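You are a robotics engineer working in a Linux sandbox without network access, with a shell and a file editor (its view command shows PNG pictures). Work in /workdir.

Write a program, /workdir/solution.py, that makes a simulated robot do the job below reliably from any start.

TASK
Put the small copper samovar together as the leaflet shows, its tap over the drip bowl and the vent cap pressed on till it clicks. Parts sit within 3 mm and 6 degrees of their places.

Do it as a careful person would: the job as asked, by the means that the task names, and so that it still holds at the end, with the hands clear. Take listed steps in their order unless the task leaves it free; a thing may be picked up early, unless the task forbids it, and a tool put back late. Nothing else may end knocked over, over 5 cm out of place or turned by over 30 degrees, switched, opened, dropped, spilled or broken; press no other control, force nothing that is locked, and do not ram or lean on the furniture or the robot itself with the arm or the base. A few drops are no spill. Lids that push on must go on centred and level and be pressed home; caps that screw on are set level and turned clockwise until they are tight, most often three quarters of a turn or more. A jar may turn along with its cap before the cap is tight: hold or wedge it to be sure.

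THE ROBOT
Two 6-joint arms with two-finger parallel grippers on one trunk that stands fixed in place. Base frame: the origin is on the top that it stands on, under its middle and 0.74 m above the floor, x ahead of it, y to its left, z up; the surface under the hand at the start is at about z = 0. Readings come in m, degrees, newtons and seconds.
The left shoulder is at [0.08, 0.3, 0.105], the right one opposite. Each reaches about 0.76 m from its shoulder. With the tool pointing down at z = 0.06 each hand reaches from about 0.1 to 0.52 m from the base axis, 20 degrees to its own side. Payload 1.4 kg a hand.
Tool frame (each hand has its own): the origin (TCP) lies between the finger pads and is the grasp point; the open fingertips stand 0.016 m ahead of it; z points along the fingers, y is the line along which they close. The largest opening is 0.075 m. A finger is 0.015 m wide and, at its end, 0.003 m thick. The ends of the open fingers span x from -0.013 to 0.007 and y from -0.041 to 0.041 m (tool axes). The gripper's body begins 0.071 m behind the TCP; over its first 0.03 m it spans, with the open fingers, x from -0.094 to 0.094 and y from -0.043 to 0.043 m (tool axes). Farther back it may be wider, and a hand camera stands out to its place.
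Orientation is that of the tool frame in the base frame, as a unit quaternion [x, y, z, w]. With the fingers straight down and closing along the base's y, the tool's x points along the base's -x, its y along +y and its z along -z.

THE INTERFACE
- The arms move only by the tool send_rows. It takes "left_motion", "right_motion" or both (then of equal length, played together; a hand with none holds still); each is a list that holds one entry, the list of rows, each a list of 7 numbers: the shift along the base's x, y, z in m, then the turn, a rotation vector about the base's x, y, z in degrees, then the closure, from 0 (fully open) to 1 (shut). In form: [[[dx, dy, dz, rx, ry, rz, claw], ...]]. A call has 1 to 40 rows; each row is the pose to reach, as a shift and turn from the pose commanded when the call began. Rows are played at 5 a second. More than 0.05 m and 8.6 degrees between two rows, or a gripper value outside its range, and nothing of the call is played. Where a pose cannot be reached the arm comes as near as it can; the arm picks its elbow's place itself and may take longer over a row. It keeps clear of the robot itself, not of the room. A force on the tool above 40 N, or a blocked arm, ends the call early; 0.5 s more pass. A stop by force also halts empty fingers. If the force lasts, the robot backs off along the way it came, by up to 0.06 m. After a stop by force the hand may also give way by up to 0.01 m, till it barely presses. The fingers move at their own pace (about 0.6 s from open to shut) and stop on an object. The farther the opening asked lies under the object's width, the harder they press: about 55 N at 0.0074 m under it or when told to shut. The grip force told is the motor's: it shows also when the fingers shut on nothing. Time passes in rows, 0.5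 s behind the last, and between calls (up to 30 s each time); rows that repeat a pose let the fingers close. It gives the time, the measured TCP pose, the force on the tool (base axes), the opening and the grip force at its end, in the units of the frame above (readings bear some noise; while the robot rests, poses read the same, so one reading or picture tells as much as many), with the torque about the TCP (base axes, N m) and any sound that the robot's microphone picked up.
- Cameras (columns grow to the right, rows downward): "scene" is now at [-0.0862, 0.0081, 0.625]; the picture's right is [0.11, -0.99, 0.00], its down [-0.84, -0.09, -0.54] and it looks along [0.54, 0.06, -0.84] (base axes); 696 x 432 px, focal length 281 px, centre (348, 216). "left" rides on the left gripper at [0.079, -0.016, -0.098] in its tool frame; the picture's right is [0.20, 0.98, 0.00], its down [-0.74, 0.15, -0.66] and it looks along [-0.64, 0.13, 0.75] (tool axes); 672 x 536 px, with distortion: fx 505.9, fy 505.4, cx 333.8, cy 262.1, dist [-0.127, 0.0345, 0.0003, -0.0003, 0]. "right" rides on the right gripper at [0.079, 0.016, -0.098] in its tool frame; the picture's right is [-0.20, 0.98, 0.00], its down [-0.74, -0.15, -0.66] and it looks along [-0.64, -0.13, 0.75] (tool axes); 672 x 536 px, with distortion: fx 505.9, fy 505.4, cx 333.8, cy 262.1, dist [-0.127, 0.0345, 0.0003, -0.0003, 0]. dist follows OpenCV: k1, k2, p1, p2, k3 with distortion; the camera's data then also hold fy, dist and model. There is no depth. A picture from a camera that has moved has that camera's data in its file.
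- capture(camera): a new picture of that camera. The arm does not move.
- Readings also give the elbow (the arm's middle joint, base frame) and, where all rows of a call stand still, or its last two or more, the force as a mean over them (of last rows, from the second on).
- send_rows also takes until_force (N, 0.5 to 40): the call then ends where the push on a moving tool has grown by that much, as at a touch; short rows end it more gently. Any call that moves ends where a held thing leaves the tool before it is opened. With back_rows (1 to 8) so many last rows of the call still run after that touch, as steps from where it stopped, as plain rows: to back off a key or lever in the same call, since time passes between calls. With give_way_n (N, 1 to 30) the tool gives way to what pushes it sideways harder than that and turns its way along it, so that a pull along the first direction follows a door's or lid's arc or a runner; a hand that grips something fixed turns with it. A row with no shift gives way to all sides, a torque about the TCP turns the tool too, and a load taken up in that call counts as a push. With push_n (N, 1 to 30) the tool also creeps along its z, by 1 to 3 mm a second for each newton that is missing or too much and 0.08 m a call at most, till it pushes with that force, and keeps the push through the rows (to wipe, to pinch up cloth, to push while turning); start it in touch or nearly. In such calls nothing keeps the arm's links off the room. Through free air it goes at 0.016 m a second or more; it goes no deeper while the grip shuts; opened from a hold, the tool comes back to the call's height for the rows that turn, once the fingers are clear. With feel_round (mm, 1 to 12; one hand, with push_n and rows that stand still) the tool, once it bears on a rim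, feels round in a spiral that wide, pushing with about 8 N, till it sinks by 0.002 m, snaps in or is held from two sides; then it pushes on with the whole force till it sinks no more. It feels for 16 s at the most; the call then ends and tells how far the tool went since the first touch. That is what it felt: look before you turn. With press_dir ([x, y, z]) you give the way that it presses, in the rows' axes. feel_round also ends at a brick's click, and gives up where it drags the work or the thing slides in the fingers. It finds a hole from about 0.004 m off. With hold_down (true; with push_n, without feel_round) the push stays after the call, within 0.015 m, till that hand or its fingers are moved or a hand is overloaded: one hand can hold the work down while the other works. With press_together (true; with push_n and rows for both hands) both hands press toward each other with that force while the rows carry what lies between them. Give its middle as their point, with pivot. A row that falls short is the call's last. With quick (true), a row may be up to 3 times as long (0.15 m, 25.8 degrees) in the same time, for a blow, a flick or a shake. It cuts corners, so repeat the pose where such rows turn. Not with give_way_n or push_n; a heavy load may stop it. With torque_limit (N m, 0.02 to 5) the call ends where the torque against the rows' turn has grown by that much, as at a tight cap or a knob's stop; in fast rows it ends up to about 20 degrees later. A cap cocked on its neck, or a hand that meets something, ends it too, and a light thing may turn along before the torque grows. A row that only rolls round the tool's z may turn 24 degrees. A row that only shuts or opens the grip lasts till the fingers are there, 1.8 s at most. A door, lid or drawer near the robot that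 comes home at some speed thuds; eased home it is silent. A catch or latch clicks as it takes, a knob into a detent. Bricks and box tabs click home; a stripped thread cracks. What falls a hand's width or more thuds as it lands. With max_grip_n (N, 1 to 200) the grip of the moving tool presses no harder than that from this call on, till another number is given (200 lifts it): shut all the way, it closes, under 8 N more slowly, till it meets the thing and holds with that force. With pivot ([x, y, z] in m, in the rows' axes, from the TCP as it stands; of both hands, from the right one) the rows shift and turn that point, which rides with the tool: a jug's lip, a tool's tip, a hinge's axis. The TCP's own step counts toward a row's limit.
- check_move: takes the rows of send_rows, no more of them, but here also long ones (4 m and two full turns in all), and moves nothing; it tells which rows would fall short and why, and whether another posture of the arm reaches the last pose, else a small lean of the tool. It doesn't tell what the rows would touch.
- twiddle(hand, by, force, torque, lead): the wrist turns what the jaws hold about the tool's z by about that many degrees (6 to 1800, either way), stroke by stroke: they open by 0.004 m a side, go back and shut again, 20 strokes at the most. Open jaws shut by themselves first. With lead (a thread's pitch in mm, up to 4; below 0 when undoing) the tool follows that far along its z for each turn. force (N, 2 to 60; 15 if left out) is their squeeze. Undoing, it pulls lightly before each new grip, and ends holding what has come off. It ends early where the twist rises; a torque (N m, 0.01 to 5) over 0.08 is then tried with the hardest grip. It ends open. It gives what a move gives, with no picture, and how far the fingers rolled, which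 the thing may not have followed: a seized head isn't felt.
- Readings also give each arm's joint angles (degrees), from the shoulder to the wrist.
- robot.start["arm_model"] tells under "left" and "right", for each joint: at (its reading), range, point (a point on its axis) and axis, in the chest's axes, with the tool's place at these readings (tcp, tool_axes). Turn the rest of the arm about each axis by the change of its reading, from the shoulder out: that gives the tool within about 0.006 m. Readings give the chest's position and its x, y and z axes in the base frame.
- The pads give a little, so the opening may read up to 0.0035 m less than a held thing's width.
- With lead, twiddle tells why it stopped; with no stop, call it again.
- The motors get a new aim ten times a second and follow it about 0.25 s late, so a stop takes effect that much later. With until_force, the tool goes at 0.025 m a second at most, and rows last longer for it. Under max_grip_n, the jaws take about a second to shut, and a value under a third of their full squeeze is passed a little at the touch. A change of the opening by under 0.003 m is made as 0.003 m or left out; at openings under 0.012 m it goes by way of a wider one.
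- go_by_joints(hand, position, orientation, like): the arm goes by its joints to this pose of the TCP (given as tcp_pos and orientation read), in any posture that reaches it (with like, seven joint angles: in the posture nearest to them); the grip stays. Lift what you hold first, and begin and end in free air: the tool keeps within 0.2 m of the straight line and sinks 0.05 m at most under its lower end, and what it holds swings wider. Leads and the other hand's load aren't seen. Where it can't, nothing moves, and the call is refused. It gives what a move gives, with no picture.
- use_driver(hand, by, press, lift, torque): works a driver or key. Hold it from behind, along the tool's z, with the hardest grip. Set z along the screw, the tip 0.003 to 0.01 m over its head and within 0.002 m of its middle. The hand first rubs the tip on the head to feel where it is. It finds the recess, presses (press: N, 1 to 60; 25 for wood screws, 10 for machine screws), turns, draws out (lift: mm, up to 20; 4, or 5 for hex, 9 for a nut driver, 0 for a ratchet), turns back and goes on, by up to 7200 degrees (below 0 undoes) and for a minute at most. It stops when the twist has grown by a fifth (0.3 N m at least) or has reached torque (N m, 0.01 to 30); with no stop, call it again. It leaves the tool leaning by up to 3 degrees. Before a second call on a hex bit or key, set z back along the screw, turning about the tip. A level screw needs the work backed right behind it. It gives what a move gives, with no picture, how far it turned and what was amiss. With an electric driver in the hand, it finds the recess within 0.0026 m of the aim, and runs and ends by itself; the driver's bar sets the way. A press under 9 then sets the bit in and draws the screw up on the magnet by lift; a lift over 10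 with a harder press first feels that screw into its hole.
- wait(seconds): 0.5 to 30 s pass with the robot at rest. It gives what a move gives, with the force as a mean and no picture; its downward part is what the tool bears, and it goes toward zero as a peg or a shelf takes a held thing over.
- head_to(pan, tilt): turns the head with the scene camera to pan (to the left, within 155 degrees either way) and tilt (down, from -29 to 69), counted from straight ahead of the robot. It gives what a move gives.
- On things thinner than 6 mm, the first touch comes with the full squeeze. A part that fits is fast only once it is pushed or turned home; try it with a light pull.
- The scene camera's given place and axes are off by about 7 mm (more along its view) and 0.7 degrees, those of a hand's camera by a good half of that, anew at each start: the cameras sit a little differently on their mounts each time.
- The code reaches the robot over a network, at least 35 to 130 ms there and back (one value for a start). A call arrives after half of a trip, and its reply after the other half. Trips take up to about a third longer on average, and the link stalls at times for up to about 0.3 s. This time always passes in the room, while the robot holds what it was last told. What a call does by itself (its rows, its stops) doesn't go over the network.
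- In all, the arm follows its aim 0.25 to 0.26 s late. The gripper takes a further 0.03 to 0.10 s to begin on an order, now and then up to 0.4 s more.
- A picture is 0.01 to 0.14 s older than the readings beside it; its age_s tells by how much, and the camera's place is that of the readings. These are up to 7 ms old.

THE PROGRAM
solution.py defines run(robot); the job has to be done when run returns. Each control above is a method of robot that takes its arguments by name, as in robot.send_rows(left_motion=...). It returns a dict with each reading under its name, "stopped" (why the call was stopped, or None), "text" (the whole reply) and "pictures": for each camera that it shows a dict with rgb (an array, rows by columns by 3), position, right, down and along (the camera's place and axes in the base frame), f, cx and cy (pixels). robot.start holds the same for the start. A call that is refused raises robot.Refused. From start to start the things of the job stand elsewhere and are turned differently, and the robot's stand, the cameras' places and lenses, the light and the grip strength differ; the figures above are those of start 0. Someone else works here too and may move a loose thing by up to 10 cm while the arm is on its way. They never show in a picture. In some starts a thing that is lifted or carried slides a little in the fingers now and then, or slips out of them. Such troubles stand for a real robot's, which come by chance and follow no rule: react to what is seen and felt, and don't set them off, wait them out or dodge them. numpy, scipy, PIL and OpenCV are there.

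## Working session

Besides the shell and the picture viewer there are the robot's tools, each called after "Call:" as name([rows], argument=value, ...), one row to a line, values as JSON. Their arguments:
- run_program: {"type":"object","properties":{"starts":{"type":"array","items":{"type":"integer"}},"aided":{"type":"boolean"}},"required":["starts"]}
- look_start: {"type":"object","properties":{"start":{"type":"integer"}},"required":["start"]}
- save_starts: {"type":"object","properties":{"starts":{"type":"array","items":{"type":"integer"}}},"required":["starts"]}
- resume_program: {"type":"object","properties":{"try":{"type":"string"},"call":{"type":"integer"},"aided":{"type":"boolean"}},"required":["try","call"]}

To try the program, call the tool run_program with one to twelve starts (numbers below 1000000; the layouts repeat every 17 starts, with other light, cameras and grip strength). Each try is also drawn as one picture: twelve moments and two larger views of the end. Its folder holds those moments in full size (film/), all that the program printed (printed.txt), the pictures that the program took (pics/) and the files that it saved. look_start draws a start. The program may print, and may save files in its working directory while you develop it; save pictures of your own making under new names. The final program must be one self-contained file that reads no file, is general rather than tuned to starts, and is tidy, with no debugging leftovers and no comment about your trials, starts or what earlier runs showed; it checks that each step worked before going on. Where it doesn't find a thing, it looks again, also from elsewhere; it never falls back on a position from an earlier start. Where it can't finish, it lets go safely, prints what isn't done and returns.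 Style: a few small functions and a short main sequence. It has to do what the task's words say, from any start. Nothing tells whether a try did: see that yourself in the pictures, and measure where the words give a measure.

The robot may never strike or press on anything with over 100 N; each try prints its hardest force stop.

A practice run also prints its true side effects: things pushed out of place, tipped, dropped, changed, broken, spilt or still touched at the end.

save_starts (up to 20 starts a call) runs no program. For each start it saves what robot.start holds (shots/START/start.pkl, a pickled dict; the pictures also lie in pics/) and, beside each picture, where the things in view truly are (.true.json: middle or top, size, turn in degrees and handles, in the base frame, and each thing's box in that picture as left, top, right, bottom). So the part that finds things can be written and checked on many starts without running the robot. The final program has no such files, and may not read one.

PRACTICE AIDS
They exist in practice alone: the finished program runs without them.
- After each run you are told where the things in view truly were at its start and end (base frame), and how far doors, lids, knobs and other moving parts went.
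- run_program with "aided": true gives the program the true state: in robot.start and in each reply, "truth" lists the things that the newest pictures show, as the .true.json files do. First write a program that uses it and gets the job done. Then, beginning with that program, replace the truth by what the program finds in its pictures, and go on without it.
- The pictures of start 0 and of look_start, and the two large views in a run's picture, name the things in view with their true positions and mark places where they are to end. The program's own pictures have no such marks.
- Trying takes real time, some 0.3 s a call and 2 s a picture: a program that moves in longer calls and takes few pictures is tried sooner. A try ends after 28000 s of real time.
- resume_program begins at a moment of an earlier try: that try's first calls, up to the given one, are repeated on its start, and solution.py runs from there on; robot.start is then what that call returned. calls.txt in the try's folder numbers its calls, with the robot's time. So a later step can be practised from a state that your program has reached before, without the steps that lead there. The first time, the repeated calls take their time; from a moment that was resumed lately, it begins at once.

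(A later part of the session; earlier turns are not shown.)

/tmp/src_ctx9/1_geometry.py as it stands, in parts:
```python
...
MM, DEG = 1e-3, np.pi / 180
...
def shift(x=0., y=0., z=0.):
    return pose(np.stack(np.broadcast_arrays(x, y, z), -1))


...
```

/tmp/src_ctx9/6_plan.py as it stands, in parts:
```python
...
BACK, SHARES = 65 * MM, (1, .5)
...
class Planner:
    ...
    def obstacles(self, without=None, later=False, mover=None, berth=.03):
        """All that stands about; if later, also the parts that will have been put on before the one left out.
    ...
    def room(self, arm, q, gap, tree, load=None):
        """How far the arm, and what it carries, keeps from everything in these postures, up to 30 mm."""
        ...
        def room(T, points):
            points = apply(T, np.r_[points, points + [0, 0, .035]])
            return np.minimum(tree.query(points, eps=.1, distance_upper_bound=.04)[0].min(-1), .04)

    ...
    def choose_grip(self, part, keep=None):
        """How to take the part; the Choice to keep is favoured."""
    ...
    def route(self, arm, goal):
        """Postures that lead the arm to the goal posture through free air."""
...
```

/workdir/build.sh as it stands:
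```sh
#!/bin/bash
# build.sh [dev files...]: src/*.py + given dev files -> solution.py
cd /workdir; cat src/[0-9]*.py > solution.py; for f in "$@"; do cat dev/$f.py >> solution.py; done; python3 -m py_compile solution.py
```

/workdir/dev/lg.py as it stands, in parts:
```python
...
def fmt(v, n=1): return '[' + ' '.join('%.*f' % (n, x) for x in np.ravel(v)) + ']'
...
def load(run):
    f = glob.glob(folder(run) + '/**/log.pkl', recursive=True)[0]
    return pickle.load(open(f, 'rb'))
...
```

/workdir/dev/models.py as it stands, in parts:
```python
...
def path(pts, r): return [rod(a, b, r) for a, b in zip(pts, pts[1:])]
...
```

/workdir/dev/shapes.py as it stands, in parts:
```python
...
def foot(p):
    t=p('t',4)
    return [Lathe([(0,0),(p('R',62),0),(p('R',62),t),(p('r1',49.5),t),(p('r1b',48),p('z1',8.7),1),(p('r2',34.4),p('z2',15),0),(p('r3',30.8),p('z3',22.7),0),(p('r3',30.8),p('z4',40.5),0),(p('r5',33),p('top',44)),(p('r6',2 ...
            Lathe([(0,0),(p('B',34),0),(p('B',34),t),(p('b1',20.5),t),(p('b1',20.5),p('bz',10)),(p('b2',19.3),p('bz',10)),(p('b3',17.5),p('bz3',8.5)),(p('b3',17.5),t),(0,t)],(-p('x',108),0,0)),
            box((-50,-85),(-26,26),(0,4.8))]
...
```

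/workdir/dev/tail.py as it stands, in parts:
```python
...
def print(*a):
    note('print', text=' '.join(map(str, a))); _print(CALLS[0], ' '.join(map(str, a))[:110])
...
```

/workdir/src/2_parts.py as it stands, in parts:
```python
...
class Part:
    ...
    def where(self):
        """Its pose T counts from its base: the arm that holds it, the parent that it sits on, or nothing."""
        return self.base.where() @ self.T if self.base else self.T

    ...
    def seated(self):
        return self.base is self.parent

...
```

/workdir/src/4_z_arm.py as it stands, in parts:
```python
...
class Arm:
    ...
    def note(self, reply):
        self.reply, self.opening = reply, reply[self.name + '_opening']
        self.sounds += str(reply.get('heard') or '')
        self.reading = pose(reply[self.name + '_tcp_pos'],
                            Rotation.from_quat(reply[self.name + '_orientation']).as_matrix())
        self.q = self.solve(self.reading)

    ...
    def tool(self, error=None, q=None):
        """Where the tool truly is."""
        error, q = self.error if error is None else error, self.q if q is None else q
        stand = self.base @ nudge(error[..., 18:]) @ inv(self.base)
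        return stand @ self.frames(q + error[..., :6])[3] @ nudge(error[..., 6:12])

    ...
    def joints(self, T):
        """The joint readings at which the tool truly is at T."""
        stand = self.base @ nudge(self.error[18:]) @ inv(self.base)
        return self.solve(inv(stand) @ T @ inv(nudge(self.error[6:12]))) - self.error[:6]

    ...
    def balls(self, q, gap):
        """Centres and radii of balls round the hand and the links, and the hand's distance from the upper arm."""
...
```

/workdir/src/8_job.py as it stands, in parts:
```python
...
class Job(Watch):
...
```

Call:
run_program(starts=[1035,2003,2005,2007,2009,2011], aided=true)

```text
start 1035: the program ran to its end; ended at 983 s after 487 calls; force stops 0; side effects: none; picture: runs/042_start1035/film.png
truly, at the start (base frame, m): iron grate middle [0.161, 0.168, 0.012], turned -102.0 degrees; brass drip bowl middle [0.334, 0.339, 0.019], turned -10.0 degrees; copper samovar tank middle [0.475, 0.362, 0.07], turned 95.0 degrees; brass tap key middle [0.151, 0.246, 0.022], turned 142.0 degrees; copper samovar lid middle [0.387, -0.035, 0.02], turned 88.0 degrees; brass crown middle [0.337, -0.285, 0.018], turned 146.0 degrees; small white teapot middle [0.16, 0.002, 0.028], turned 107.0 degrees; steel tea infuser middle [0.476, 0.234, 0.026], turned -178.0 degrees; small teapot lid middle [0.437, -0.265, 0.013], turned -166.0 degrees; brass vent cap middle [0.365, -0.181, 0.015], turned 41.0 degrees; samovar foot middle [0.36, 0.11, 0.028], turned -90.0 degrees; green tray middle [0.38, 0.11, 0.01], turned -90.0 degrees; samovar leaflet middle [0.692, 0.101, 0.193], turned -91.0 degrees
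truly, at the end (base frame, m): brass drip bowl middle [0.292, 0.111, 0.024], turned -54.0 degrees; copper samovar tank middle [0.373, 0.11, 0.104], turned -90.0 degrees; brass tap key middle [0.315, 0.11, 0.094], turned 90.0 degrees; copper samovar lid middle [0.401, 0.111, 0.138], turned -90.0 degrees; brass crown middle [0.4, 0.111, 0.166], turned -169.0 degrees; small white teapot middle [0.4, 0.111, 0.204], turned -89.0 degrees; steel tea infuser middle [0.401, 0.11, 0.222], turned -178.0 degrees; small teapot lid middle [0.401, 0.11, 0.248], turned -106.0 degrees
487 The samovar is put together.
487 calls 487 cpu 305 clock 983.2

start 2003: the program ran to its end; ended at 859 s after 391 calls; force stops 0; side effects: none; picture: runs/042_start2003/film.png
truly, at the start (base frame, m): iron grate middle [0.148, 0.013, 0.012], turned 93.0 degrees; brass drip bowl middle [0.267, 0.358, 0.019], turned -149.0 degrees; copper samovar tank middle [0.43, 0.417, 0.07], turned 168.0 degrees; brass tap key middle [0.202, -0.002, 0.022], turned -98.0 degrees; copper samovar lid middle [0.46, -0.03, 0.02], turned -90.0 degrees; brass crown middle [0.47, -0.15, 0.024], turned -90.0 degrees; small white teapot middle [0.345, -0.105, 0.034], turned -90.0 degrees; steel tea infuser middle [0.185, 0.146, 0.02], turned 26.0 degrees; small teapot lid middle [0.45, -0.271, 0.013], turned -152.0 degrees; brass vent cap middle [0.374, 0.2, 0.015], turned 173.0 degrees; samovar foot middle [0.36, 0.11, 0.028], turned -90.0 degrees; green tray middle [0.38, 0.11, 0.01], turned -90.0 degrees; samovar leaflet middle [0.699, 0.114, 0.193], turned -88.0 degrees
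truly, at the end (base frame, m): brass drip bowl middle [0.292, 0.11, 0.024], turned 150.0 degrees; copper samovar tank middle [0.373, 0.11, 0.104], turned -90.0 degrees; brass tap key middle [0.316, 0.11, 0.094], turned -89.0 degrees; copper samovar lid middle [0.401, 0.111, 0.138], turned -90.0 degrees; brass crown middle [0.4, 0.111, 0.166], turned -59.0 degrees; small white teapot middle [0.401, 0.111, 0.204], turned -90.0 degrees; steel tea infuser middle [0.4, 0.111, 0.222], turned 87.0 degrees; small teapot lid middle [0.385, -0.102, 0.019], turned -122.0 degrees
382 Trying again: the left arm finds no free way.
382 Trying again: the left arm finds no free way.
385 Trying again: the left arm finds no free way.
385 Trying again: the left arm finds no free way.
385 Trying again: the left arm finds no free way.
385 Trying again: the left arm finds no free way.
388 Trying again: the left arm finds no free way.
388 Trying again: the left arm finds no free way.
388 Trying again: the left arm finds no free way.
388 Trying again: the left arm finds no free way.
391 Trying again: the left arm finds no free way.
391 Stopped: the teapot lid could not be put in its place.
391 Not in place: teapot lid.
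391 calls 391 cpu 347 clock 858.9

start 2005: the program ran to its end; ended at 917 s after 451 calls; force stops 0; side effects: none; picture: runs/042_start2005/film.png
truly, at the start (base frame, m): iron grate middle [0.164, 0.068, 0.012], turned 0.0 degrees; copper samovar tank middle [0.429, 0.3, 0.07], turned -90.0 degrees; brass tap key middle [0.501, 0.104, 0.028], turned 68.0 degrees; copper samovar lid middle [0.46, -0.03, 0.02], turned -90.0 degrees; brass crown middle [0.526, -0.235, 0.018], turned 88.0 degrees; small white teapot middle [0.154, -0.046, 0.028], turned -106.0 degrees; steel tea infuser middle [0.3, 0.219, 0.026], turned -169.0 degrees; small teapot lid middle [0.339, -0.266, 0.013], turned 136.0 degrees; brass vent cap middle [0.571, -0.073, 0.008], turned 84.0 degrees; samovar foot middle [0.36, 0.11, 0.028], turned -90.0 degrees; green tray middle [0.38, 0.11, 0.01], turned -90.0 degrees; samovar leaflet middle [0.698, 0.115, 0.193], turned -91.0 degrees
truly, at the end (base frame, m): brass drip bowl middle [0.292, 0.109, 0.024], turned 104.0 degrees; copper samovar tank middle [0.374, 0.11, 0.104], turned -91.0 degrees; brass tap key middle [0.316, 0.11, 0.094], turned 91.0 degrees; copper samovar lid middle [0.401, 0.109, 0.138], turned -91.0 degrees; brass crown middle [0.399, 0.11, 0.166], turned 119.0 degrees; small white teapot middle [0.399, 0.109, 0.204], turned -91.0 degrees; steel tea infuser middle [0.4, 0.109, 0.222], turned 164.0 degrees; small teapot lid middle [0.4, 0.109, 0.248], turned 151.0 degrees; brass vent cap middle [0.444, 0.109, 0.143], turned 99.0 degrees
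156 Trying again: the tank met something on the way in.
159 Trying again: the tank or its place has shifted.
451 The samovar is put together.
451 calls 451 cpu 309 clock 917.4

start 2007: the program ran to its end; ended at 1184 s after 576 calls; force stops 0; side effects: none; picture: runs/042_start2007/film.png
truly, at the start (base frame, m): iron grate middle [0.264, 0.155, 0.018], turned 70.0 degrees; brass drip bowl middle [0.251, 0.243, 0.019], turned 138.0 degrees; copper samovar tank middle [0.432, 0.193, 0.07], turned 81.0 degrees; brass tap key middle [0.141, 0.135, 0.022], turned 115.0 degrees; copper samovar lid middle [0.46, -0.13, 0.02], turned -90.0 degrees; brass crown middle [0.506, -0.248, 0.024], turned 109.0 degrees; small white teapot middle [0.375, -0.27, 0.034], turned -90.0 degrees; steel tea infuser middle [0.149, 0.054, 0.02], turned 139.0 degrees; small teapot lid middle [0.198, -0.107, 0.016], turned -43.0 degrees; brass vent cap middle [0.365, -0.139, 0.015], turned -121.0 degrees; samovar foot middle [0.36, 0.01, 0.028], turned -90.0 degrees; green tray middle [0.38, 0.01, 0.01], turned -90.0 degrees; samovar leaflet middle [0.702, 0.021, 0.193], turned -89.0 degrees
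truly, at the end (base frame, m): brass drip bowl middle [0.291, 0.011, 0.024], turned 78.0 degrees; copper samovar tank middle [0.373, 0.01, 0.104], turned -90.0 degrees; brass tap key middle [0.316, 0.01, 0.094], turned 90.0 degrees; copper samovar lid middle [0.4, 0.008, 0.138], turned -90.0 degrees; brass crown middle [0.399, 0.009, 0.166], turned 153.0 degrees; small white teapot middle [0.399, 0.009, 0.204], turned -90.0 degrees; steel tea infuser middle [0.4, 0.01, 0.222], turned 108.0 degrees; small teapot lid middle [0.4, 0.009, 0.248], turned 3.0 degrees; brass vent cap middle [0.443, 0.008, 0.143], turned -61.0 degrees
69 Trying again: stopped in row 5 (left hand): the held thing left the tool; the commanded pose is now the measur
222 Trying again: the grate is nowhere to be seen.
238 Trying again: stopped in row 5 (left hand): the held thing left the tool; the commanded pose is now the measur
576 The samovar is put together.
576 calls 576 cpu 278 clock 1183.7

start 2009: the program ran to its end; ended at 847 s after 445 calls; force stops 0; side effects: none; picture: runs/042_start2009/film.png
truly, at the start (base frame, m): iron grate middle [0.439, -0.043, 0.018], turned 56.0 degrees; brass drip bowl middle [0.12, -0.068, 0.013], turned -91.0 degrees; copper samovar tank middle [0.442, 0.091, 0.07], turned -92.0 degrees; copper samovar lid middle [0.46, -0.33, 0.02], turned -90.0 degrees; brass crown middle [0.481, -0.454, 0.024], turned -54.0 degrees; small white teapot middle [0.335, -0.567, 0.028], turned 54.0 degrees; steel tea infuser middle [0.308, -0.056, 0.026], turned -41.0 degrees; small teapot lid middle [0.112, -0.452, 0.013], turned 101.0 degrees; brass vent cap middle [0.144, -0.121, 0.009], turned 89.0 degrees; samovar foot middle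 [0.36, -0.19, 0.028], turned -90.0 degrees; green tray middle [0.38, -0.19, 0.01], turned -90.0 degrees; samovar leaflet middle [0.7, -0.185, 0.193], turned -89.0 degrees
truly, at the end (base frame, m): brass drip bowl middle [0.291, -0.19, 0.024], turned -115.0 degrees; copper samovar tank middle [0.374, -0.19, 0.104], turned -91.0 degrees; brass tap key middle [0.317, -0.189, 0.094], turned 91.0 degrees; copper samovar lid middle [0.399, -0.191, 0.138], turned -91.0 degrees; brass crown middle [0.4, -0.19, 0.166], turned -23.0 degrees; small white teapot middle [0.399, -0.19, 0.204], turned -91.0 degrees; steel tea infuser middle [0.4, -0.19, 0.222], turned -72.0 degrees; small teapot lid middle [0.4, -0.19, 0.248], turned 117.0 degrees; brass vent cap middle [0.442, -0.191, 0.143], turned 59.0 degrees; brass weight of 500 g middle [0.25, 0.6, 0.039], turned 90.0 degrees
145 Trying again: stopped in row 5 (right hand): the held thing left the tool; the commanded pose is now the measu
222 Trying again: stopped in row 5 (right hand): the held thing left the tool; the commanded pose is now the measu
445 The samovar is put together.
445 calls 445 cpu 213 clock 846.5

start 2011: the program ran to its end; ended at 788 s after 408 calls; force stops 0; side effects: none; picture: runs/042_start2011/film.png
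truly, at the start (base frame, m): iron grate middle [0.178, -0.183, 0.012], turned -57.0 degrees; brass drip bowl middle [0.269, 0.297, 0.019], turned -141.0 degrees; copper samovar tank middle [0.454, 0.239, 0.07], turned -100.0 degrees; brass tap key middle [0.437, -0.383, 0.022], turned 150.0 degrees; copper samovar lid middle [0.46, -0.13, 0.02], turned -90.0 degrees; brass crown middle [0.534, -0.343, 0.018], turned -93.0 degrees; small white teapot middle [0.353, -0.271, 0.034], turned 88.0 degrees; steel tea infuser middle [0.137, 0.13, 0.02], turned 68.0 degrees; small teapot lid middle [0.27, -0.177, 0.019], turned -60.0 degrees; brass vent cap middle [0.335, -0.082, 0.015], turned -156.0 degrees; samovar foot middle [0.36, 0.01, 0.028], turned -90.0 degrees; green tray middle [0.38, 0.01, 0.01], turned -90.0 degrees; samovar leaflet middle [0.702, -0.017, 0.193], turned -88.0 degrees
truly, at the end (base frame, m): brass drip bowl middle [0.292, 0.01, 0.024], turned -166.0 degrees; copper samovar tank middle [0.374, 0.01, 0.104], turned -90.0 degrees; brass tap key middle [0.317, 0.01, 0.094], turned -89.0 degrees; copper samovar lid middle [0.402, 0.011, 0.138], turned -91.0 degrees; brass crown middle [0.4, 0.011, 0.166], turned -51.0 degrees; small white teapot middle [0.4, 0.01, 0.204], turned -90.0 degrees; steel tea infuser middle [0.399, 0.011, 0.222], turned 23.0 degrees; small teapot lid middle [0.399, 0.01, 0.248], turned -46.0 degrees; brass vent cap middle [0.445, 0.01, 0.143], turned -110.0 degrees
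107 Trying again: stopped in row 5 (left hand): the held thing left the tool; the commanded pose is now the measur
408 The samovar is put together.
408 calls 408 cpu 220 clock 788.2
```

```bash
cd /workdir && ./build.sh; cd dev; export OMP_NUM_THREADS=1; python3 rep.py 042 | cut -c1-260; python3 jump.py 042 | grep tank; python3 lg.py 042_start2003 all 340 392 | grep -E "play|see . (teapot lid)|>|print" | cut -c1-175 | tail -60
```

```text
042_start1035 L15 calls 487 regrips {'tank': 2, 'tap key': 2, 'lid': 2, 'teapot': 2, 'teapot lid': 2} 315:snap(vent cap) 
     487:The samovar is put together.
042_start2003 L14 calls 391 regrips {'vent cap': 2, 'tank': 2} 271:snap(vent cap) | OFF teapot lid[-15 -212 -229] y0 t0
     206:[lid moved 3 during lid] 382:left arm finds no free way. 382:left arm finds no free way. 385:left arm finds no free way. 385:left arm finds no free way. 385:left arm finds no free way. 385:left arm finds no free way. 388:left arm finds no free way. 38
042_start2005 L16 calls 451 regrips {'tap key': 2, 'vent cap': 2} 313:snap(vent cap) 
     156:tank met something on the way in. 159:tank or its place has shifted. 451:The samovar is put together.
042_start2007 L1 calls 576 regrips {'grate': 3, 'tank': 2} 450:snap(vent cap) 
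     69:STOP stopped in row 5 (left hand): the held t 69:Trying again: stopped in row 5 (left hand): the held thing l 222:grate is nowhere to be seen. 238:STOP stopped in row 5 (left hand): the held t 238:Trying again: stopped in row 5 (left hand): the held th
042_start2009 L3 calls 445 regrips {'tank': 2, 'lid': 2, 'teapot': 2} 295:snap(vent cap) 
     145:STOP stopped in row 5 (right hand): the held  145:Trying again: stopped in row 5 (right hand): the held thing  222:STOP stopped in row 5 (right hand): the held  222:Trying again: stopped in row 5 (right hand): the held thing  445:The samovar is put to
042_start2011 L5 calls 408 regrips {'drip bowl': 2, 'teapot': 2} 262:snap(vent cap) 
     107:STOP stopped in row 5 (left hand): the held t 107:Trying again: stopped in row 5 (left hand): the held thing l 408:The samovar is put together.
tank 9 rms tool xyz [1.3 0.5 1.2] max [2.8 1.2 3.4]
tank 1035 spot tool [0.1 0.3 -0.7] base [0.5 0.2 0.6] aim-reading [1.5 -8.2 -0.6] yaw 15 -> 14.0
tank 1035 home tool [-0.1 -0.3 0.5] base [-0.1 -0.4 -0.4] aim-reading [5.7 -6.2 6.4] yaw 0 -> 0.0
tank 2003 spot tool [1.6 0.1 3.4] base [-0.3 -0.1 -3.7] aim-reading [6.8 0.5 -1.5] yaw -45 -> -45.0
tank 2003 home tool [0.7 0.5 0.5] base [-0.3 0.5 -0.8] aim-reading [7.6 -2.1 6.5] yaw 0 -> 0.0
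tank 2005 home tool [1.1 0.3 0.3] base [-0.6 0.5 -0.9] aim-reading [18.9 -2.7 9.7] yaw -0 -> 0.0
tank 2007 spot tool [1.2 1.2 -0.2] base [1.4 0.8 -0.2] aim-reading [0.5 -6.4 1.3] yaw 60 -> 59.0
tank 2007 home tool [1.2 -0.2 0.9] base [-0.4 -0.5 -1.4] aim-reading [9.8 2.5 7.4] yaw 0 -> 0.0
tank 2009 home tool [2.8 -0.4 -0.1] base [-1.6 0.9 -2.1] aim-reading [-1.9 -2.5 2.9] yaw 1 -> 0.0
tank 2011 home tool [0.8 0.3 0.3] base [-0.5 0.4 -0.7] aim-reading [6.8 -4.1 6.3] yaw -0 -> 0.0
366  play r tool [441.1 -268.6 27.8] lag [-0.7 0.2 -0.4] [-0.0 0.6 -0.7] F [-5.1 -0.2 1.2] open 12.5 
366 >take right
367  play r tool [443.4 -269.2 86.4] lag [1.5 -0.4 -1.5] [0.2 -0.1 -0.7] F [-1.2 0.4 -4.3] open 12.5 load [450.2 -269.2 59.0] tilt 0.7
368  see r teapot lid HELD ok 0.55/0.55 inn [2.7 -0.1 0.4] [-0 -0 -0]  e-t [-2.4 2.4 1.3] tilt 1/1
368 >put teapot lid
369  play r tool [371.3 -104.2 88.5] lag [-0.6 0.4 1.5] [0.5 0.0 -0.6] F [5.6 2.7 -0.5] open 12.5 load [378.6 -99.9 61.5] tilt 0.5
369 >line_up teapot lid
370  see r teapot lid HELD ok 0.55/0.56 inn [0.5 -0.0 -0.1] [0 -0 -0]  e-t [-4.0 3.8 0.2] tilt 0/1
371  play r tool [370.3 -107.1 43.0] lag [-2.0 -2.1 -1.7] [-0.1 0.6 -0.5] F [-1.1 0.0 2.4] open 12.5 load [377.4 -103.2 15.8] tilt 0.9
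372  see r teapot lid HELD ok 0.66/0.66 inn [0.1 0.0 -0.0] [0 0 -0]  e-t [-3.3 1.9 -0.4] tilt 1/1
373  play r tool [372.0 -104.3 40.1] lag [-1.7 -1.7 -1.7] [-0.6 0.8 -0.4] F [1.3 0.4 2.7] open 12.5 load [379.3 -100.3 12.9] tilt 0.5
374  play r tool [371.3 -105.0 36.9] lag [-2.3 -2.2 -1.0] [-0.5 0.7 -0.5] F [-0.4 0.3 2.8] open 12.5 load [378.7 -101.0 9.7] tilt 0.4
375  play r tool [371.8 -104.4 35.9] lag [-2.3 -2.1 -1.3] [-0.5 0.8 -0.5] F [-0.8 -1.2 2.7] open 12.5 load [379.1 -100.4 8.7] tilt 0.5
376  play r tool [372.5 -103.8 33.6] lag [-1.6 -1.4 -0.9] [-0.6 0.8 -0.4] F [-0.2 0.3 2.6] open 12.5 load [379.8 -99.8 6.4] tilt 0.5
377  play r tool [373.4 -103.1 33.2] lag [-0.4 -0.4 0.8] [-0.3 0.4 -0.5] F [0.9 0.1 2.7] open 12.5 load [380.9 -99.0 6.1] tilt 0.2
377 >let_go right
378  play r tool [373.0 -104.0 31.4] lag [-0.8 -1.3 -1.0] [-0.1 0.2 -0.5] F [0.8 1.5 1.3] open 23.5 
379  play r tool [332.4 -124.4 78.5] lag [1.6 1.7 2.5] [0.4 -0.7 0.1] F [4.5 1.9 1.4] open 23.5 
380  see r teapot lid  ok 0.77/0.77 inn [-0.3 0.0 0.5] [0 0 0]  e-t [-4.3 3.0 0.4] tilt 0/0
380 >pick teapot lid
382  play r tool [118.8 -643.4 236.3] lag [-0.2 -2.2 -0.7] [-0.7 0.1 -0.7] F [-1.4 5.4 -5.0] open 23.5 
382 print {'text': 'Trying again: the left arm finds no free way.'}
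382 >pick teapot lid
382 print {'text': 'Trying again: the left arm finds no free way.'}
382 >find teapot lid
382 >inspect teapot lid
383  play r tool [328.7 -190.5 162.5] lag [-2.0 0.9 -0.6] [-0.5 0.8 -0.4] F [-0.1 1.1 0.5] open 23.5 
384  see r teapot lid  ok 0.74/0.74 inn [-0.3 -1.2 0.0] [0 -0 -0]  e-t [-3.8 2.5 -0.2] tilt 0/0
384 >pick teapot lid
385  play r tool [119.7 -641.9 240.4] lag [0.4 -0.8 3.3] [-0.3 -0.2 0.4] F [0.3 0.0 -1.1] open 23.5 
385 print {'text': 'Trying again: the left arm finds no free way.'}
385 >pick teapot lid
385 print {'text': 'Trying again: the left arm finds no free way.'}
385 >pick teapot lid
385 print {'text': 'Trying again: the left arm finds no free way.'}
385 >pick teapot lid
385 print {'text': 'Trying again: the left arm finds no free way.'}
385 >find teapot lid
385 >inspect teapot lid
386  play r tool [342.8 -198.0 177.6] lag [2.4 -1.8 0.5] [-0.6 0.0 -0.4] F [-4.5 1.1 -3.6] open 23.5 
387  see r teapot lid  ok 0.74/0.74 inn [0.2 0.2 -0.0] [0 -0 -0]  e-t [-3.8 2.7 -0.2] tilt 0/0
387 >pick teapot lid
388  play r tool [119.2 -638.5 235.8] lag [0.2 2.9 -1.5] [0.6 -0.1 0.5] F [-1.0 5.0 -3.8] open 23.5 
388 print {'text': 'Trying again: the left arm finds no free way.'}
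388 >pick teapot lid
388 print {'text': 'Trying again: the left arm finds no free way.'}
388 >pick teapot lid
388 print {'text': 'Trying again: the left arm finds no free way.'}
388 >pick teapot lid
388 print {'text': 'Trying again: the left arm finds no free way.'}
388 >find teapot lid
388 >inspect teapot lid
389  play r tool [323.9 -209.7 127.9] lag [-3.0 0.4 -3.2] [-0.4 1.2 -0.5] F [2.8 -1.2 1.0] open 23.5 
390  see r teapot lid  ok 0.69/0.70 inn [-0.0 -0.1 0.3] [0 -0 -0]  e-t [-3.7 2.7 -0.2] tilt 0/0
390 >pick teapot lid
391  play r tool [120.9 -642.3 239.4] lag [2.0 -1.1 2.1] [-0.4 -0.1 0.5] F [-0.9 4.1 -4.7] open 23.5 
391 print {'text': 'Trying again: the left arm finds no free way.'}
391 print {'text': 'Stopped: the teapot lid could not be put in its place.'}
391 print {'text': 'Not in place: teapot lid.'}
391 print {'text': 'calls 391 cpu 347 clock 858.9'}
```

View /workdir/runs/042_start2003/film.png

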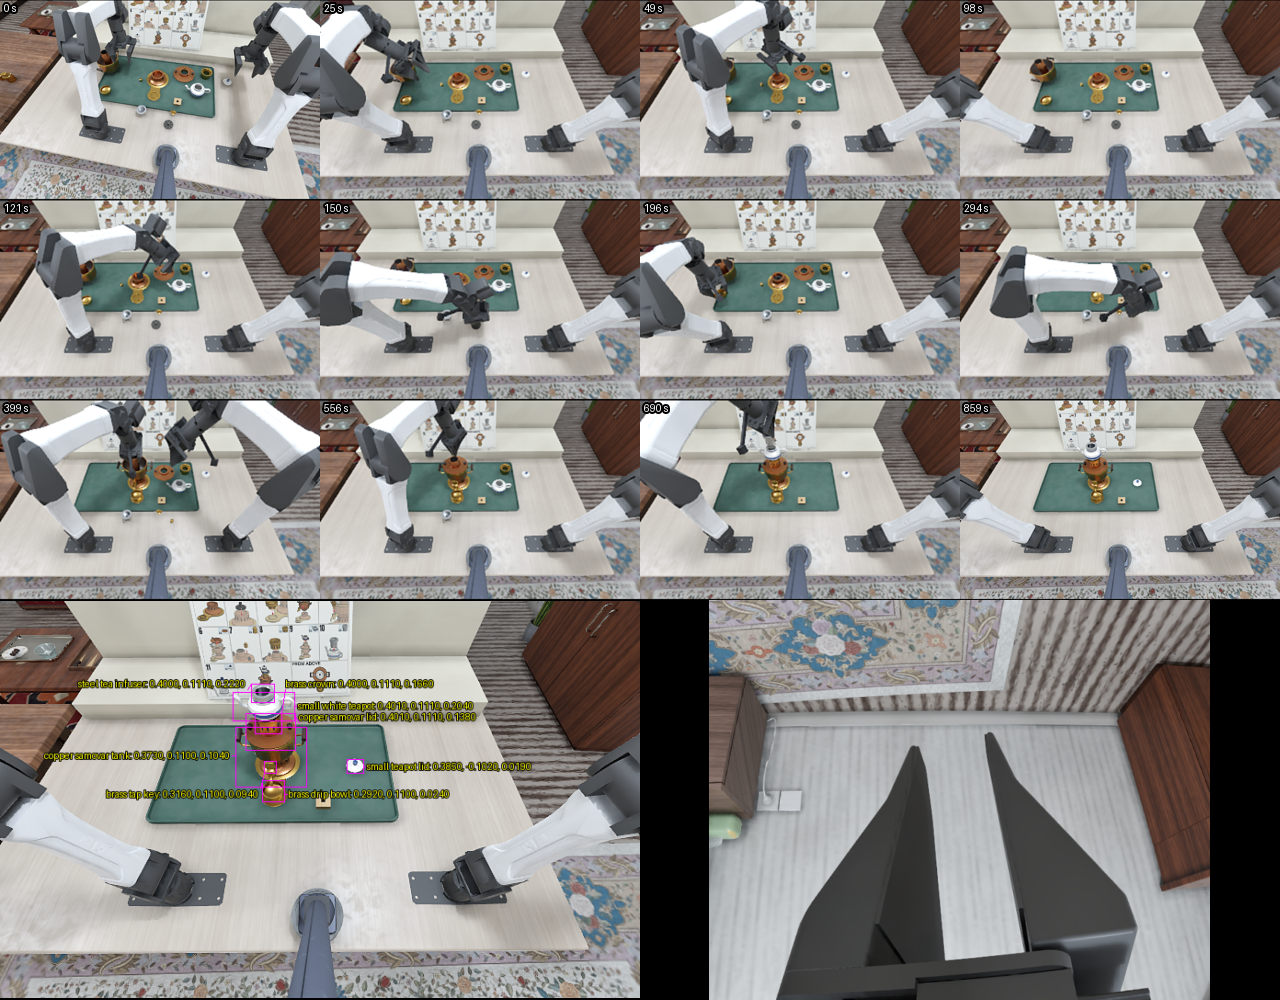

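```bash
cd /workdir/dev; export OMP_NUM_THREADS=1; cat > mk.py <<'E'
"""job_at(run, call): a Job with the logged beliefs (no covariances)"""
from lg import *
class R: pass
def job_at(run, call, L=None):
    L = L or load(run); st = dict(L[0][4]); st['pictures'] = {c: dict(p, rgb=np.zeros((16, 16, 3), np.uint8)) for c, p in st['pictures'].items()}
    r = R(); r.start = st; job = Job(r); by = {a.name: a for a in job.arms}; poses = {}; seated = {}
    for e in L:
        if e[1] > call: break
        if e[0] == 'call' and 'left_tcp_pos' in e[4]:
            for a in job.arms: a.note(e[4])
        if e[0] == 'note' and e[2] == 'see':
            if e[3]['eye'] in by: by[e[3]['eye']].error = e[3]['error']
            seated[e[3]['part']] = e[3]['seated']
        if e[0] == 'note' and e[2].startswith('<'): poses = e[3]['poses']
    for p in job.parts:
        if p.name in poses:
            p.T, p.sure = poses[p.name], True
            if p.parent and seated.get(p.name): p.T, p.base, p.snap = inv(p.parent.where()) @ p.T, p.parent, 0
    job.planner.tray = shift(job.foot.T[0, 3] - .02, job.foot.T[1, 3])
    return job
E
cat > /tmp/r1.py <<'E'
import sys; sys.path.insert(0,'/workdir/dev')
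from mk import *
import time
job=job_at('042_start2003',382); part=job.parts[-1]; P=job.planner
c=P.choose_grip(part); print(c); arm=job.arms[c.hand]; arm.gap=part.gaps[c.heading]
q=arm.joints(part.where()@part.grips[c.grip,c.heading]@shift(z=-SHARES[c.share]*BACK)); print(fmt(q/DEG),fmt(arm.q/DEG),arm.opening)
tree=P.obstacles(mover=arm); gap=max(arm.gap,arm.opening)
for k in (0,2,4,6,10,14,20,28,40):
    qq=q+np.array([0,-1,.3,0,0,0])*k*DEG; ce,ra,own=arm.balls(qq,gap); d=tree.query(ce)[0]-ra
    print(k,'room %.1f'%(P.room(arm,qq[None],gap,tree)[0]*1e3),'ball',d.argmin(),'of',len(d),fmt(ce[d.argmin()]*1e3,0),'near',fmt(tree.data[tree.query(ce[d.argmin()])[1]]*1e3,0),'along %.0f'%(norm((arm.tool(q=qq)-arm.tool(q=q))[:3,3])*1e3))
t=time.time()
try: print(np.round(P.route(arm,q)/DEG))
except Trouble as e: print(e)
print(time.time()-t)
E
python3 /tmp/r1.py
```

```text
Choice(share=np.int64(0), hand=np.int64(0), grip=np.int64(8), heading=np.int64(19))
[-54.6 16.1 100.4 20.0 -6.4 -8.2] [80.3 8.2 69.6 74.9 -0.3 0.5] 0.0556
0 room 28.0 ball 8 of 96 [337 5 156] near [377 30 121] along 0
2 room 30.0 ball 8 of 96 [334 8 166] near [377 30 121] along 12
4 room 30.0 ball 5 of 96 [350 -7 200] near [394 51 206] along 23
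6 room 30.0 ball 5 of 96 [347 -3 210] near [394 51 206] along 35
10 room 30.0 ball 5 of 96 [340 6 230] near [394 52 217] along 58
14 room 30.0 ball 5 of 96 [333 16 248] near [394 53 219] along 80
20 room 30.0 ball 8 of 96 [305 46 245] near [369 94 216] along 113
28 room 30.0 ball 94 of 96 [55 307 252] near [54 310 150] along 155
40 room 30.0 ball 94 of 96 [37 332 243] near [42 331 150] along 215
the left arm finds no free way
6.784470558166504
```

```bash
cd /workdir/dev; export OMP_NUM_THREADS=1; python3 lg.py 042_start2007 all 60 262 | grep -E "see . grate|>|print" | cut -c1-175 | head -70;  python3 lg.py 042_start2005 all 138 176 | grep -E "play l|see . (tank|foot)|>|print" | cut -c1-175
```

```text
60  see s grate  ok 0.57 inn [-0.1 0.2 0.8] [0 0 -0]  e-t [3.0 3.0 -1.0] tilt 0/0
60 >pick grate
63  see l grate  ok 0.74/0.73 inn [0.8 -1.0 -0.6] [-0 0 0]  e-t [3.8 2.1 -0.7] tilt 0/0
65  see l grate  ok 0.68/0.68 inn [0.7 -0.4 -0.8] [0 -0 0]  e-t [3.8 2.2 -0.7] tilt 0/0
68 >take left
69 print {'text': 'Trying again: stopped in row 5 (left hand): the held thing left the tool; the commanded pose is now the measured one.'}
69 >find grate
69 >search None
72 >inspect grate
74  see l grate  FAIL 0.71/0.71 inn [0.5 -1.5 -1.7] [-0 -0 -0] MAKEOUT e-t [3.8 2.6 -0.9] tilt 0/0
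76  see l grate  FAIL 0.77/0.77 inn [0.7 -0.3 -0.6] [-0 -0 -0] MAKEOUT e-t [3.8 2.6 -0.9] tilt 0/0
81  see r grate  FAIL 0.67/0.67 inn [-0.7 0.9 -0.7] [-0 0 0] MAKEOUT e-t [3.8 2.6 -0.9] tilt 0/0
83  see r grate  FAIL 0.75/0.75 inn [0.7 -0.2 -0.8] [-0 -0 -0] MAKEOUT e-t [3.8 2.6 -0.9] tilt 0/0
83 >search None
86 >inspect grate
89  see l grate  FAIL 0.16/0.06 inn [-12.2 -1.1 -1.1] [0 14 0] MAKEOUT e-t [318.6 85.7 -7.5] tilt 0/0
91  see l grate  FAIL 0.11/0.02 inn [-14.2 -4.6 -1.8] [-0 15 -0] MAKEOUT e-t [318.6 85.7 -7.5] tilt 0/0
96  see r grate  FAIL 0.19/0.06 inn [-8.2 -7.6 -5.4] [0 16 -0] MAKEOUT e-t [318.6 85.7 -7.5] tilt 0/0
98  see r grate  FAIL 0.11/0.01 inn [-18.0 -1.4 -2.1] [-10 8 0] MAKEOUT e-t [318.6 85.7 -7.5] tilt 0/0
98 >search None
102 >inspect grate
105  see r grate  FAIL 0.41/0.03 inn [-27.8 -1.1 -2.6] [-4 2 -0] MAKEOUT e-t [316.1 -380.4 -8.7] tilt 0/0
107  see r grate  FAIL 0.13/0.01 inn [-28.0 -7.9 1.4] [12 5 -0] MAKEOUT e-t [316.1 -380.4 -8.7] tilt 0/0
112  see l grate  FAIL 0.14/0.05 inn [-8.6 5.6 -1.0] [1 12 0] MAKEOUT e-t [316.1 -380.4 -8.7] tilt 0/0
115  see l grate  FAIL 0.10/0.05 inn [-11.0 4.5 -0.5] [1 14 0] MAKEOUT e-t [316.1 -380.4 -8.7] tilt 0/0
115 >search None
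121 >inspect grate
125  see r grate  FAIL 0.02/0.01 inn [8.5 -2.8 0.5] [-11 -7 0] MAKEOUT e-t [-7.6 -644.8 -4.2] tilt 0/0
127  see r grate  FAIL 0.02/0.01 inn [2.9 -4.8 1.6] [-0 -13 0] MAKEOUT e-t [-7.6 -644.8 -4.2] tilt 0/0
132  see l grate  FAIL 0.03/0.02 inn [-2.7 6.1 -1.1] [11 7 -0] MAKEOUT e-t [-7.6 -644.8 -4.2] tilt 0/0
134  see l grate  FAIL 0.15/0.01 inn [-11.2 -15.0 10.0] [13 -6 -0] MAKEOUT e-t [-7.6 -644.8 -4.2] tilt 0/0
136 >inspect grate
138  see l grate  FAIL 0.08/0.04 inn [-15.6 -3.9 2.1] [-12 8 -0] MAKEOUT e-t [-129.2 -338.9 -10.5] tilt 0/0
141  see l grate  FAIL 0.01/0.01 inn [-0.1 -0.9 0.2] [11 -7 -0] MAKEOUT e-t [-129.2 -338.9 -10.5] tilt 0/0
151 >inspect grate
153  see r grate  FAIL 0.13/0.01 inn [8.5 17.9 5.4] [-2 -13 0] MAKEOUT e-t [97.0 116.6 -2.7] tilt 0/0
155  see r grate  FAIL 0.06/0.02 inn [8.1 -23.2 1.3] [-11 7 -0] MAKEOUT e-t [97.0 116.6 -2.7] tilt 0/0
160  see l grate  FAIL 0.06/0.01 inn [18.7 -13.7 2.8] [-1 -13 -0] MAKEOUT e-t [97.0 116.6 -2.7] tilt 0/0
162  see l grate  FAIL 0.07/0.01 inn [22.2 -6.9 2.3] [-0 -0 -0] MAKEOUT e-t [97.0 116.6 -2.7] tilt 0/0
167 >inspect grate
169  see r grate  FAIL 0.10/0.06 inn [-7.7 7.8 0.8] [-11 -7 0] MAKEOUT e-t [115.6 142.6 -1.5] tilt 0/0
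171  see r grate  FAIL 0.12/0.07 inn [16.3 -3.7 1.5] [0 -1 -0] MAKEOUT e-t [115.6 142.6 -1.5] tilt 0/0
175  see l grate  FAIL 0.09/0.06 inn [-1.6 11.8 0.4] [11 7 0] MAKEOUT e-t [115.6 142.6 -1.5] tilt 0/0
177  see l grate  FAIL 0.12/0.05 inn [18.5 -9.8 3.3] [-14 7 -0] MAKEOUT e-t [115.6 142.6 -1.5] tilt 0/0
181 >inspect grate
183  see r grate  FAIL 0.02/0.02 inn [-1.4 -10.7 0.8] [-11 6 -0] MAKEOUT e-t [200.3 -658.2 -8.8] tilt 0/0
185  see r grate  FAIL 0.01/0.01 inn [-2.5 1.3 0.5] [11 6 -0] MAKEOUT e-t [200.3 -658.2 -8.8] tilt 0/0
190  see l grate  FAIL 0.18/0.06 inn [6.0 7.0 -0.3] [12 7 0] MAKEOUT e-t [200.3 -658.2 -8.8] tilt 0/0
192  see l grate  FAIL 0.02/0.01 inn [-3.6 -2.6 0.5] [11 6 -0] MAKEOUT e-t [200.3 -658.2 -8.8] tilt 0/0
203 >inspect grate
205  see r grate  FAIL 0.01/0.01 inn [-0.8 2.1 0.2] [-11 7 0] MAKEOUT e-t [237.6 -563.8 -7.5] tilt 0/0
207  see r grate  FAIL 0.01/0.01 inn [3.8 -1.4 0.4] [-11 -7 0] MAKEOUT e-t [237.6 -563.8 -7.5] tilt 0/0
212  see l grate  FAIL 0.04/0.02 inn [-1.6 -0.5 0.2] [12 6 0] MAKEOUT e-t [237.6 -563.8 -7.5] tilt 0/0
214  see l grate  FAIL 0.07/0.01 inn [13.0 1.9 5.1] [0 14 0] MAKEOUT e-t [237.6 -563.8 -7.5] tilt 0/0
222 print {'text': 'Trying again: the grate is nowhere to be seen.'}
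222 >find grate
222 >search None
224 >inspect grate
226  see l grate  FAIL 0.72/0.72 inn [0.7 -1.1 -2.1] [-1 -0 -0] MAKEOUT e-t [4.1 2.3 -0.8] tilt 0/0
228  see l grate  ok 0.74/0.74 inn [1.0 0.4 -0.7] [0 -0 -0] MAKEOUT e-t [5.0 2.7 -1.5] tilt 0/0
228  see l grate  ok 0.74/0.74 inn [0.1 0.0 -0.1] [0 -0 0]  e-t [5.1 2.8 -1.5] tilt 0/0
228 >pick grate
230  see l grate  ok 0.70/0.69 inn [-0.1 -0.9 -0.4] [0 0 0]  e-t [3.8 2.2 -0.9] tilt 0/0
232  see l grate  ok 0.72/0.72 inn [0.2 -0.9 -0.6] [-0 0 0]  e-t [3.8 2.1 -0.9] tilt 0/0
237 >take left
238 print {'text': 'Trying again: stopped in row 5 (left hand): the held thing left the tool; the commanded pose is now the measured one.'}
238 >find grate
238 >search None
241 >inspect grate
243  see l grate  FAIL 0.70/0.70 inn [0.2 -1.1 -1.9] [-0 -0 -0] MAKEOUT e-t [4.6 2.3 -1.0] tilt 0/0
138  play l tool [453.0 300.1 115.0] lag [-3.0 0.4 -0.4] [0.3 0.4 -0.2] F [3.9 0.9 3.4] open 38.4 
138 >take left
139  play l tool [451.1 300.4 165.9] lag [-4.9 0.7 -3.1] [0.1 1.1 -0.2] F [-8.0 -0.6 -8.7] open 38.4 load [455.3 298.8 57.1] tilt 0.7
140  see l tank HELD ok 0.68/0.68 inn [0.6 0.2 0.3] [0 -0 0]  e-t [3.9 -0.4 1.5] tilt 1/1 yaw -0/0
140 >put tank
141  play l tool [392.6 112.3 177.2] lag [-3.9 1.8 -1.2] [0.2 1.4 -0.8] F [-6.7 4.2 -9.6] open 38.4 load [396.0 111.0 68.6] tilt 1.4
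141 >line_up tank
142  see l tank HELD ok 0.16/0.65 inn [1.1 -1.0 -5.6] [-1 -1 -0] MOVED e-t [3.1 -1.5 0.1] tilt 1/1 yaw -1/-1
142  see l foot  FAIL 0.00/0.00 inn [0.0 0.0 0.0] [0 -0 -0]  e-t [3.2 -1.3 -0.2] tilt 0/0 yaw -0/0
143  play l tool [395.1 110.7 175.8] lag [-5.5 1.9 -2.6] [0.2 2.1 -0.7] F [-6.4 4.9 -7.9] open 38.4 load [399.5 108.8 61.6] tilt 0.7
144  see l tank HELD ok 0.66/0.66 inn [0.0 -0.0 -0.0] [0 -0 -0]  e-t [2.8 -2.0 -0.3] tilt 1/1 yaw -0/0
144  see l foot  FAIL 0.00/0.00 inn [0.0 0.0 0.0] [0 -0 -0]  e-t [3.2 -1.3 -0.2] tilt 0/0 yaw -0/0
144 >inspect tank
147  see r foot  ok 0.70/0.71 inn [0.0 0.4 -0.2] [0 0 0]  e-t [3.2 -1.3 -0.2] tilt 0/0 yaw -0/0
147  see r tank HELD ok 0.56/0.57 inn [1.2 0.3 -0.4] [-0 0 -0]  e-t [2.6 -0.9 -0.6] tilt 1/1 yaw -0/0
150  play l tool [395.0 111.2 170.4] lag [-7.1 3.0 -3.4] [0.7 2.5 -0.4] F [5.4 -3.1 -0.7] open 38.4 load [400.0 110.4 56.1] tilt 0.6
151  play l tool [394.9 110.9 169.7] lag [-9.8 4.7 -1.2] [0.8 2.4 -0.5] F [2.2 -0.4 3.9] open 38.4 load [400.2 110.3 55.4] tilt 0.6
152  play l tool [396.2 110.2 169.0] lag [-10.8 5.9 0.4] [0.9 2.4 -0.5] F [-6.3 5.0 0.8] open 38.4 load [401.5 109.9 54.7] tilt 0.7
153  play l tool [399.0 109.0 168.1] lag [-9.1 6.0 1.0] [1.0 1.9 -0.4] F [-2.8 1.8 4.0] open 38.4 load [405.3 108.7 53.8] tilt 0.7
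154  play l tool [400.5 107.4 167.6] lag [-4.8 4.7 1.1] [1.1 1.0 -0.3] F [2.8 -1.3 8.2] open 38.4 load [408.7 107.3 53.5] tilt 1.3
155  play l tool [398.9 107.1 167.6] lag [-0.3 3.1 1.3] [1.1 0.3 -0.5] F [4.3 -1.2 7.6] open 38.4 load [408.5 107.0 53.6] tilt 2.0
156  play l tool [400.7 106.7 166.5] lag [5.2 1.8 4.9] [0.5 -1.3 -0.4] F [1.8 -1.1 8.9] open 38.4 load [413.5 105.5 52.8] tilt 3.4
156 print {'text': 'Trying again: the tank met something on the way in.'}
157  play l tool [395.8 109.2 173.2] lag [8.9 -0.8 1.2] [-0.0 -2.1 0.8] F [-3.5 3.1 -7.1] open 38.4 load [401.7 106.3 59.0] tilt 0.6
157 >put tank
158  play l tool [390.2 110.6 181.9] lag [-6.4 0.5 -2.3] [-0.2 1.6 -0.2] F [-4.7 3.4 -9.2] open 38.4 load [393.0 108.6 67.5] tilt 1.6
158 >line_up tank
159  see l tank HELD ok 0.10/0.65 inn [-16.4 4.5 -4.5] [2 8 -0] MOVED e-t [3.0 -0.9 -0.2] tilt 10/9 yaw -1/0
159  see l foot  FAIL 0.00/0.00 inn [-0.0 0.0 0.0] [-0 -0 -0]  e-t [3.3 -1.6 -0.2] tilt 0/0 yaw -0/0
159 print {'text': 'Trying again: the tank or its place has shifted.'}
160  play l tool [390.5 110.8 182.3] lag [-6.5 0.7 -2.1] [-0.0 1.7 -0.1] F [-4.9 2.8 -8.5] open 38.4 load [376.8 113.6 63.9] tilt 9.8
160 >put tank
161  play l tool [381.3 112.3 180.9] lag [-15.2 2.3 -7.6] [0.6 4.5 -0.7] F [5.5 -2.9 -0.9] open 38.4 load [378.0 111.9 61.7] tilt 4.6
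161 >line_up tank
162  see l tank HELD ok 0.67/0.67 inn [0.1 -0.0 -0.0] [0 -0 -0]  e-t [3.5 -1.5 0.5] tilt 5/5 yaw -1/-1
162  see l foot  FAIL 0.00/0.00 inn [0.0 -0.0 -0.0] [-0 0 0]  e-t [3.3 -1.7 -0.2] tilt 0/0 yaw -0/0
163  play l tool [392.3 113.1 179.2] lag [-19.3 5.2 -10.5] [1.1 5.4 -1.0] F [5.1 -4.5 -0.1] open 38.4 load [396.8 112.2 60.0] tilt 0.9
164  see l tank HELD ok 0.66/0.66 inn [0.1 -0.0 -0.0] [-0 -0 -0]  e-t [4.1 -0.1 1.2] tilt 1/1 yaw -0/0
164  see l foot  FAIL 0.00/0.00 inn [0.0 0.0 0.0] [0 -0 0]  e-t [3.3 -1.7 -0.2] tilt 0/0 yaw -0/0
164 >inspect tank
167  see r foot  ok 0.73/0.73 inn [-0.7 -0.1 -0.1] [-0 0 0]  e-t [3.3 -1.7 -0.2] tilt 0/0 yaw -0/0
167  see r tank HELD ok 0.60/0.60 inn [-0.6 -0.7 -1.6] [-0 -0 -0]  e-t [3.5 -1.8 0.1] tilt 1/1 yaw -0/0
170  play l tool [395.4 110.0 177.8] lag [-20.3 5.2 -8.7] [1.1 5.3 -1.3] F [2.2 -1.5 -0.9] open 38.4 load [401.5 108.2 58.9] tilt 0.1
171  play l tool [395.8 109.8 171.6] lag [-20.7 4.8 -9.1] [1.1 5.3 -1.3] F [2.6 -1.9 -1.2] open 38.4 load [401.9 108.0 52.7] tilt 0.1
172  play l tool [396.1 109.6 171.6] lag [-20.7 4.3 -9.1] [1.0 5.2 -1.1] F [-1.3 1.1 -3.9] open 38.4 load [402.5 107.7 52.7] tilt 0.2
173  play l tool [396.2 109.5 171.7] lag [-20.4 3.6 -9.0] [1.0 5.2 -1.1] F [-3.9 3.1 -6.3] open 38.4 load [402.6 107.6 52.8] tilt 0.2
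174  play l tool [396.8 110.3 171.8] lag [-19.6 3.7 -8.9] [1.0 5.2 -1.0] F [0.5 -0.2 -2.5] open 38.4 load [403.1 108.3 52.9] tilt 0.3
175  play l tool [396.4 110.4 171.8] lag [-19.2 3.8 -8.9] [1.0 5.2 -1.1] F [5.0 -3.0 -1.5] open 38.4 load [402.7 108.5 52.9] tilt 0.2
176  play l tool [396.4 110.2 166.2] lag [-19.0 3.7 -9.5] [1.0 5.3 -1.2] F [4.5 -4.5 -0.2] open 38.4 load [402.5 108.4 47.3] tilt 0.1
```

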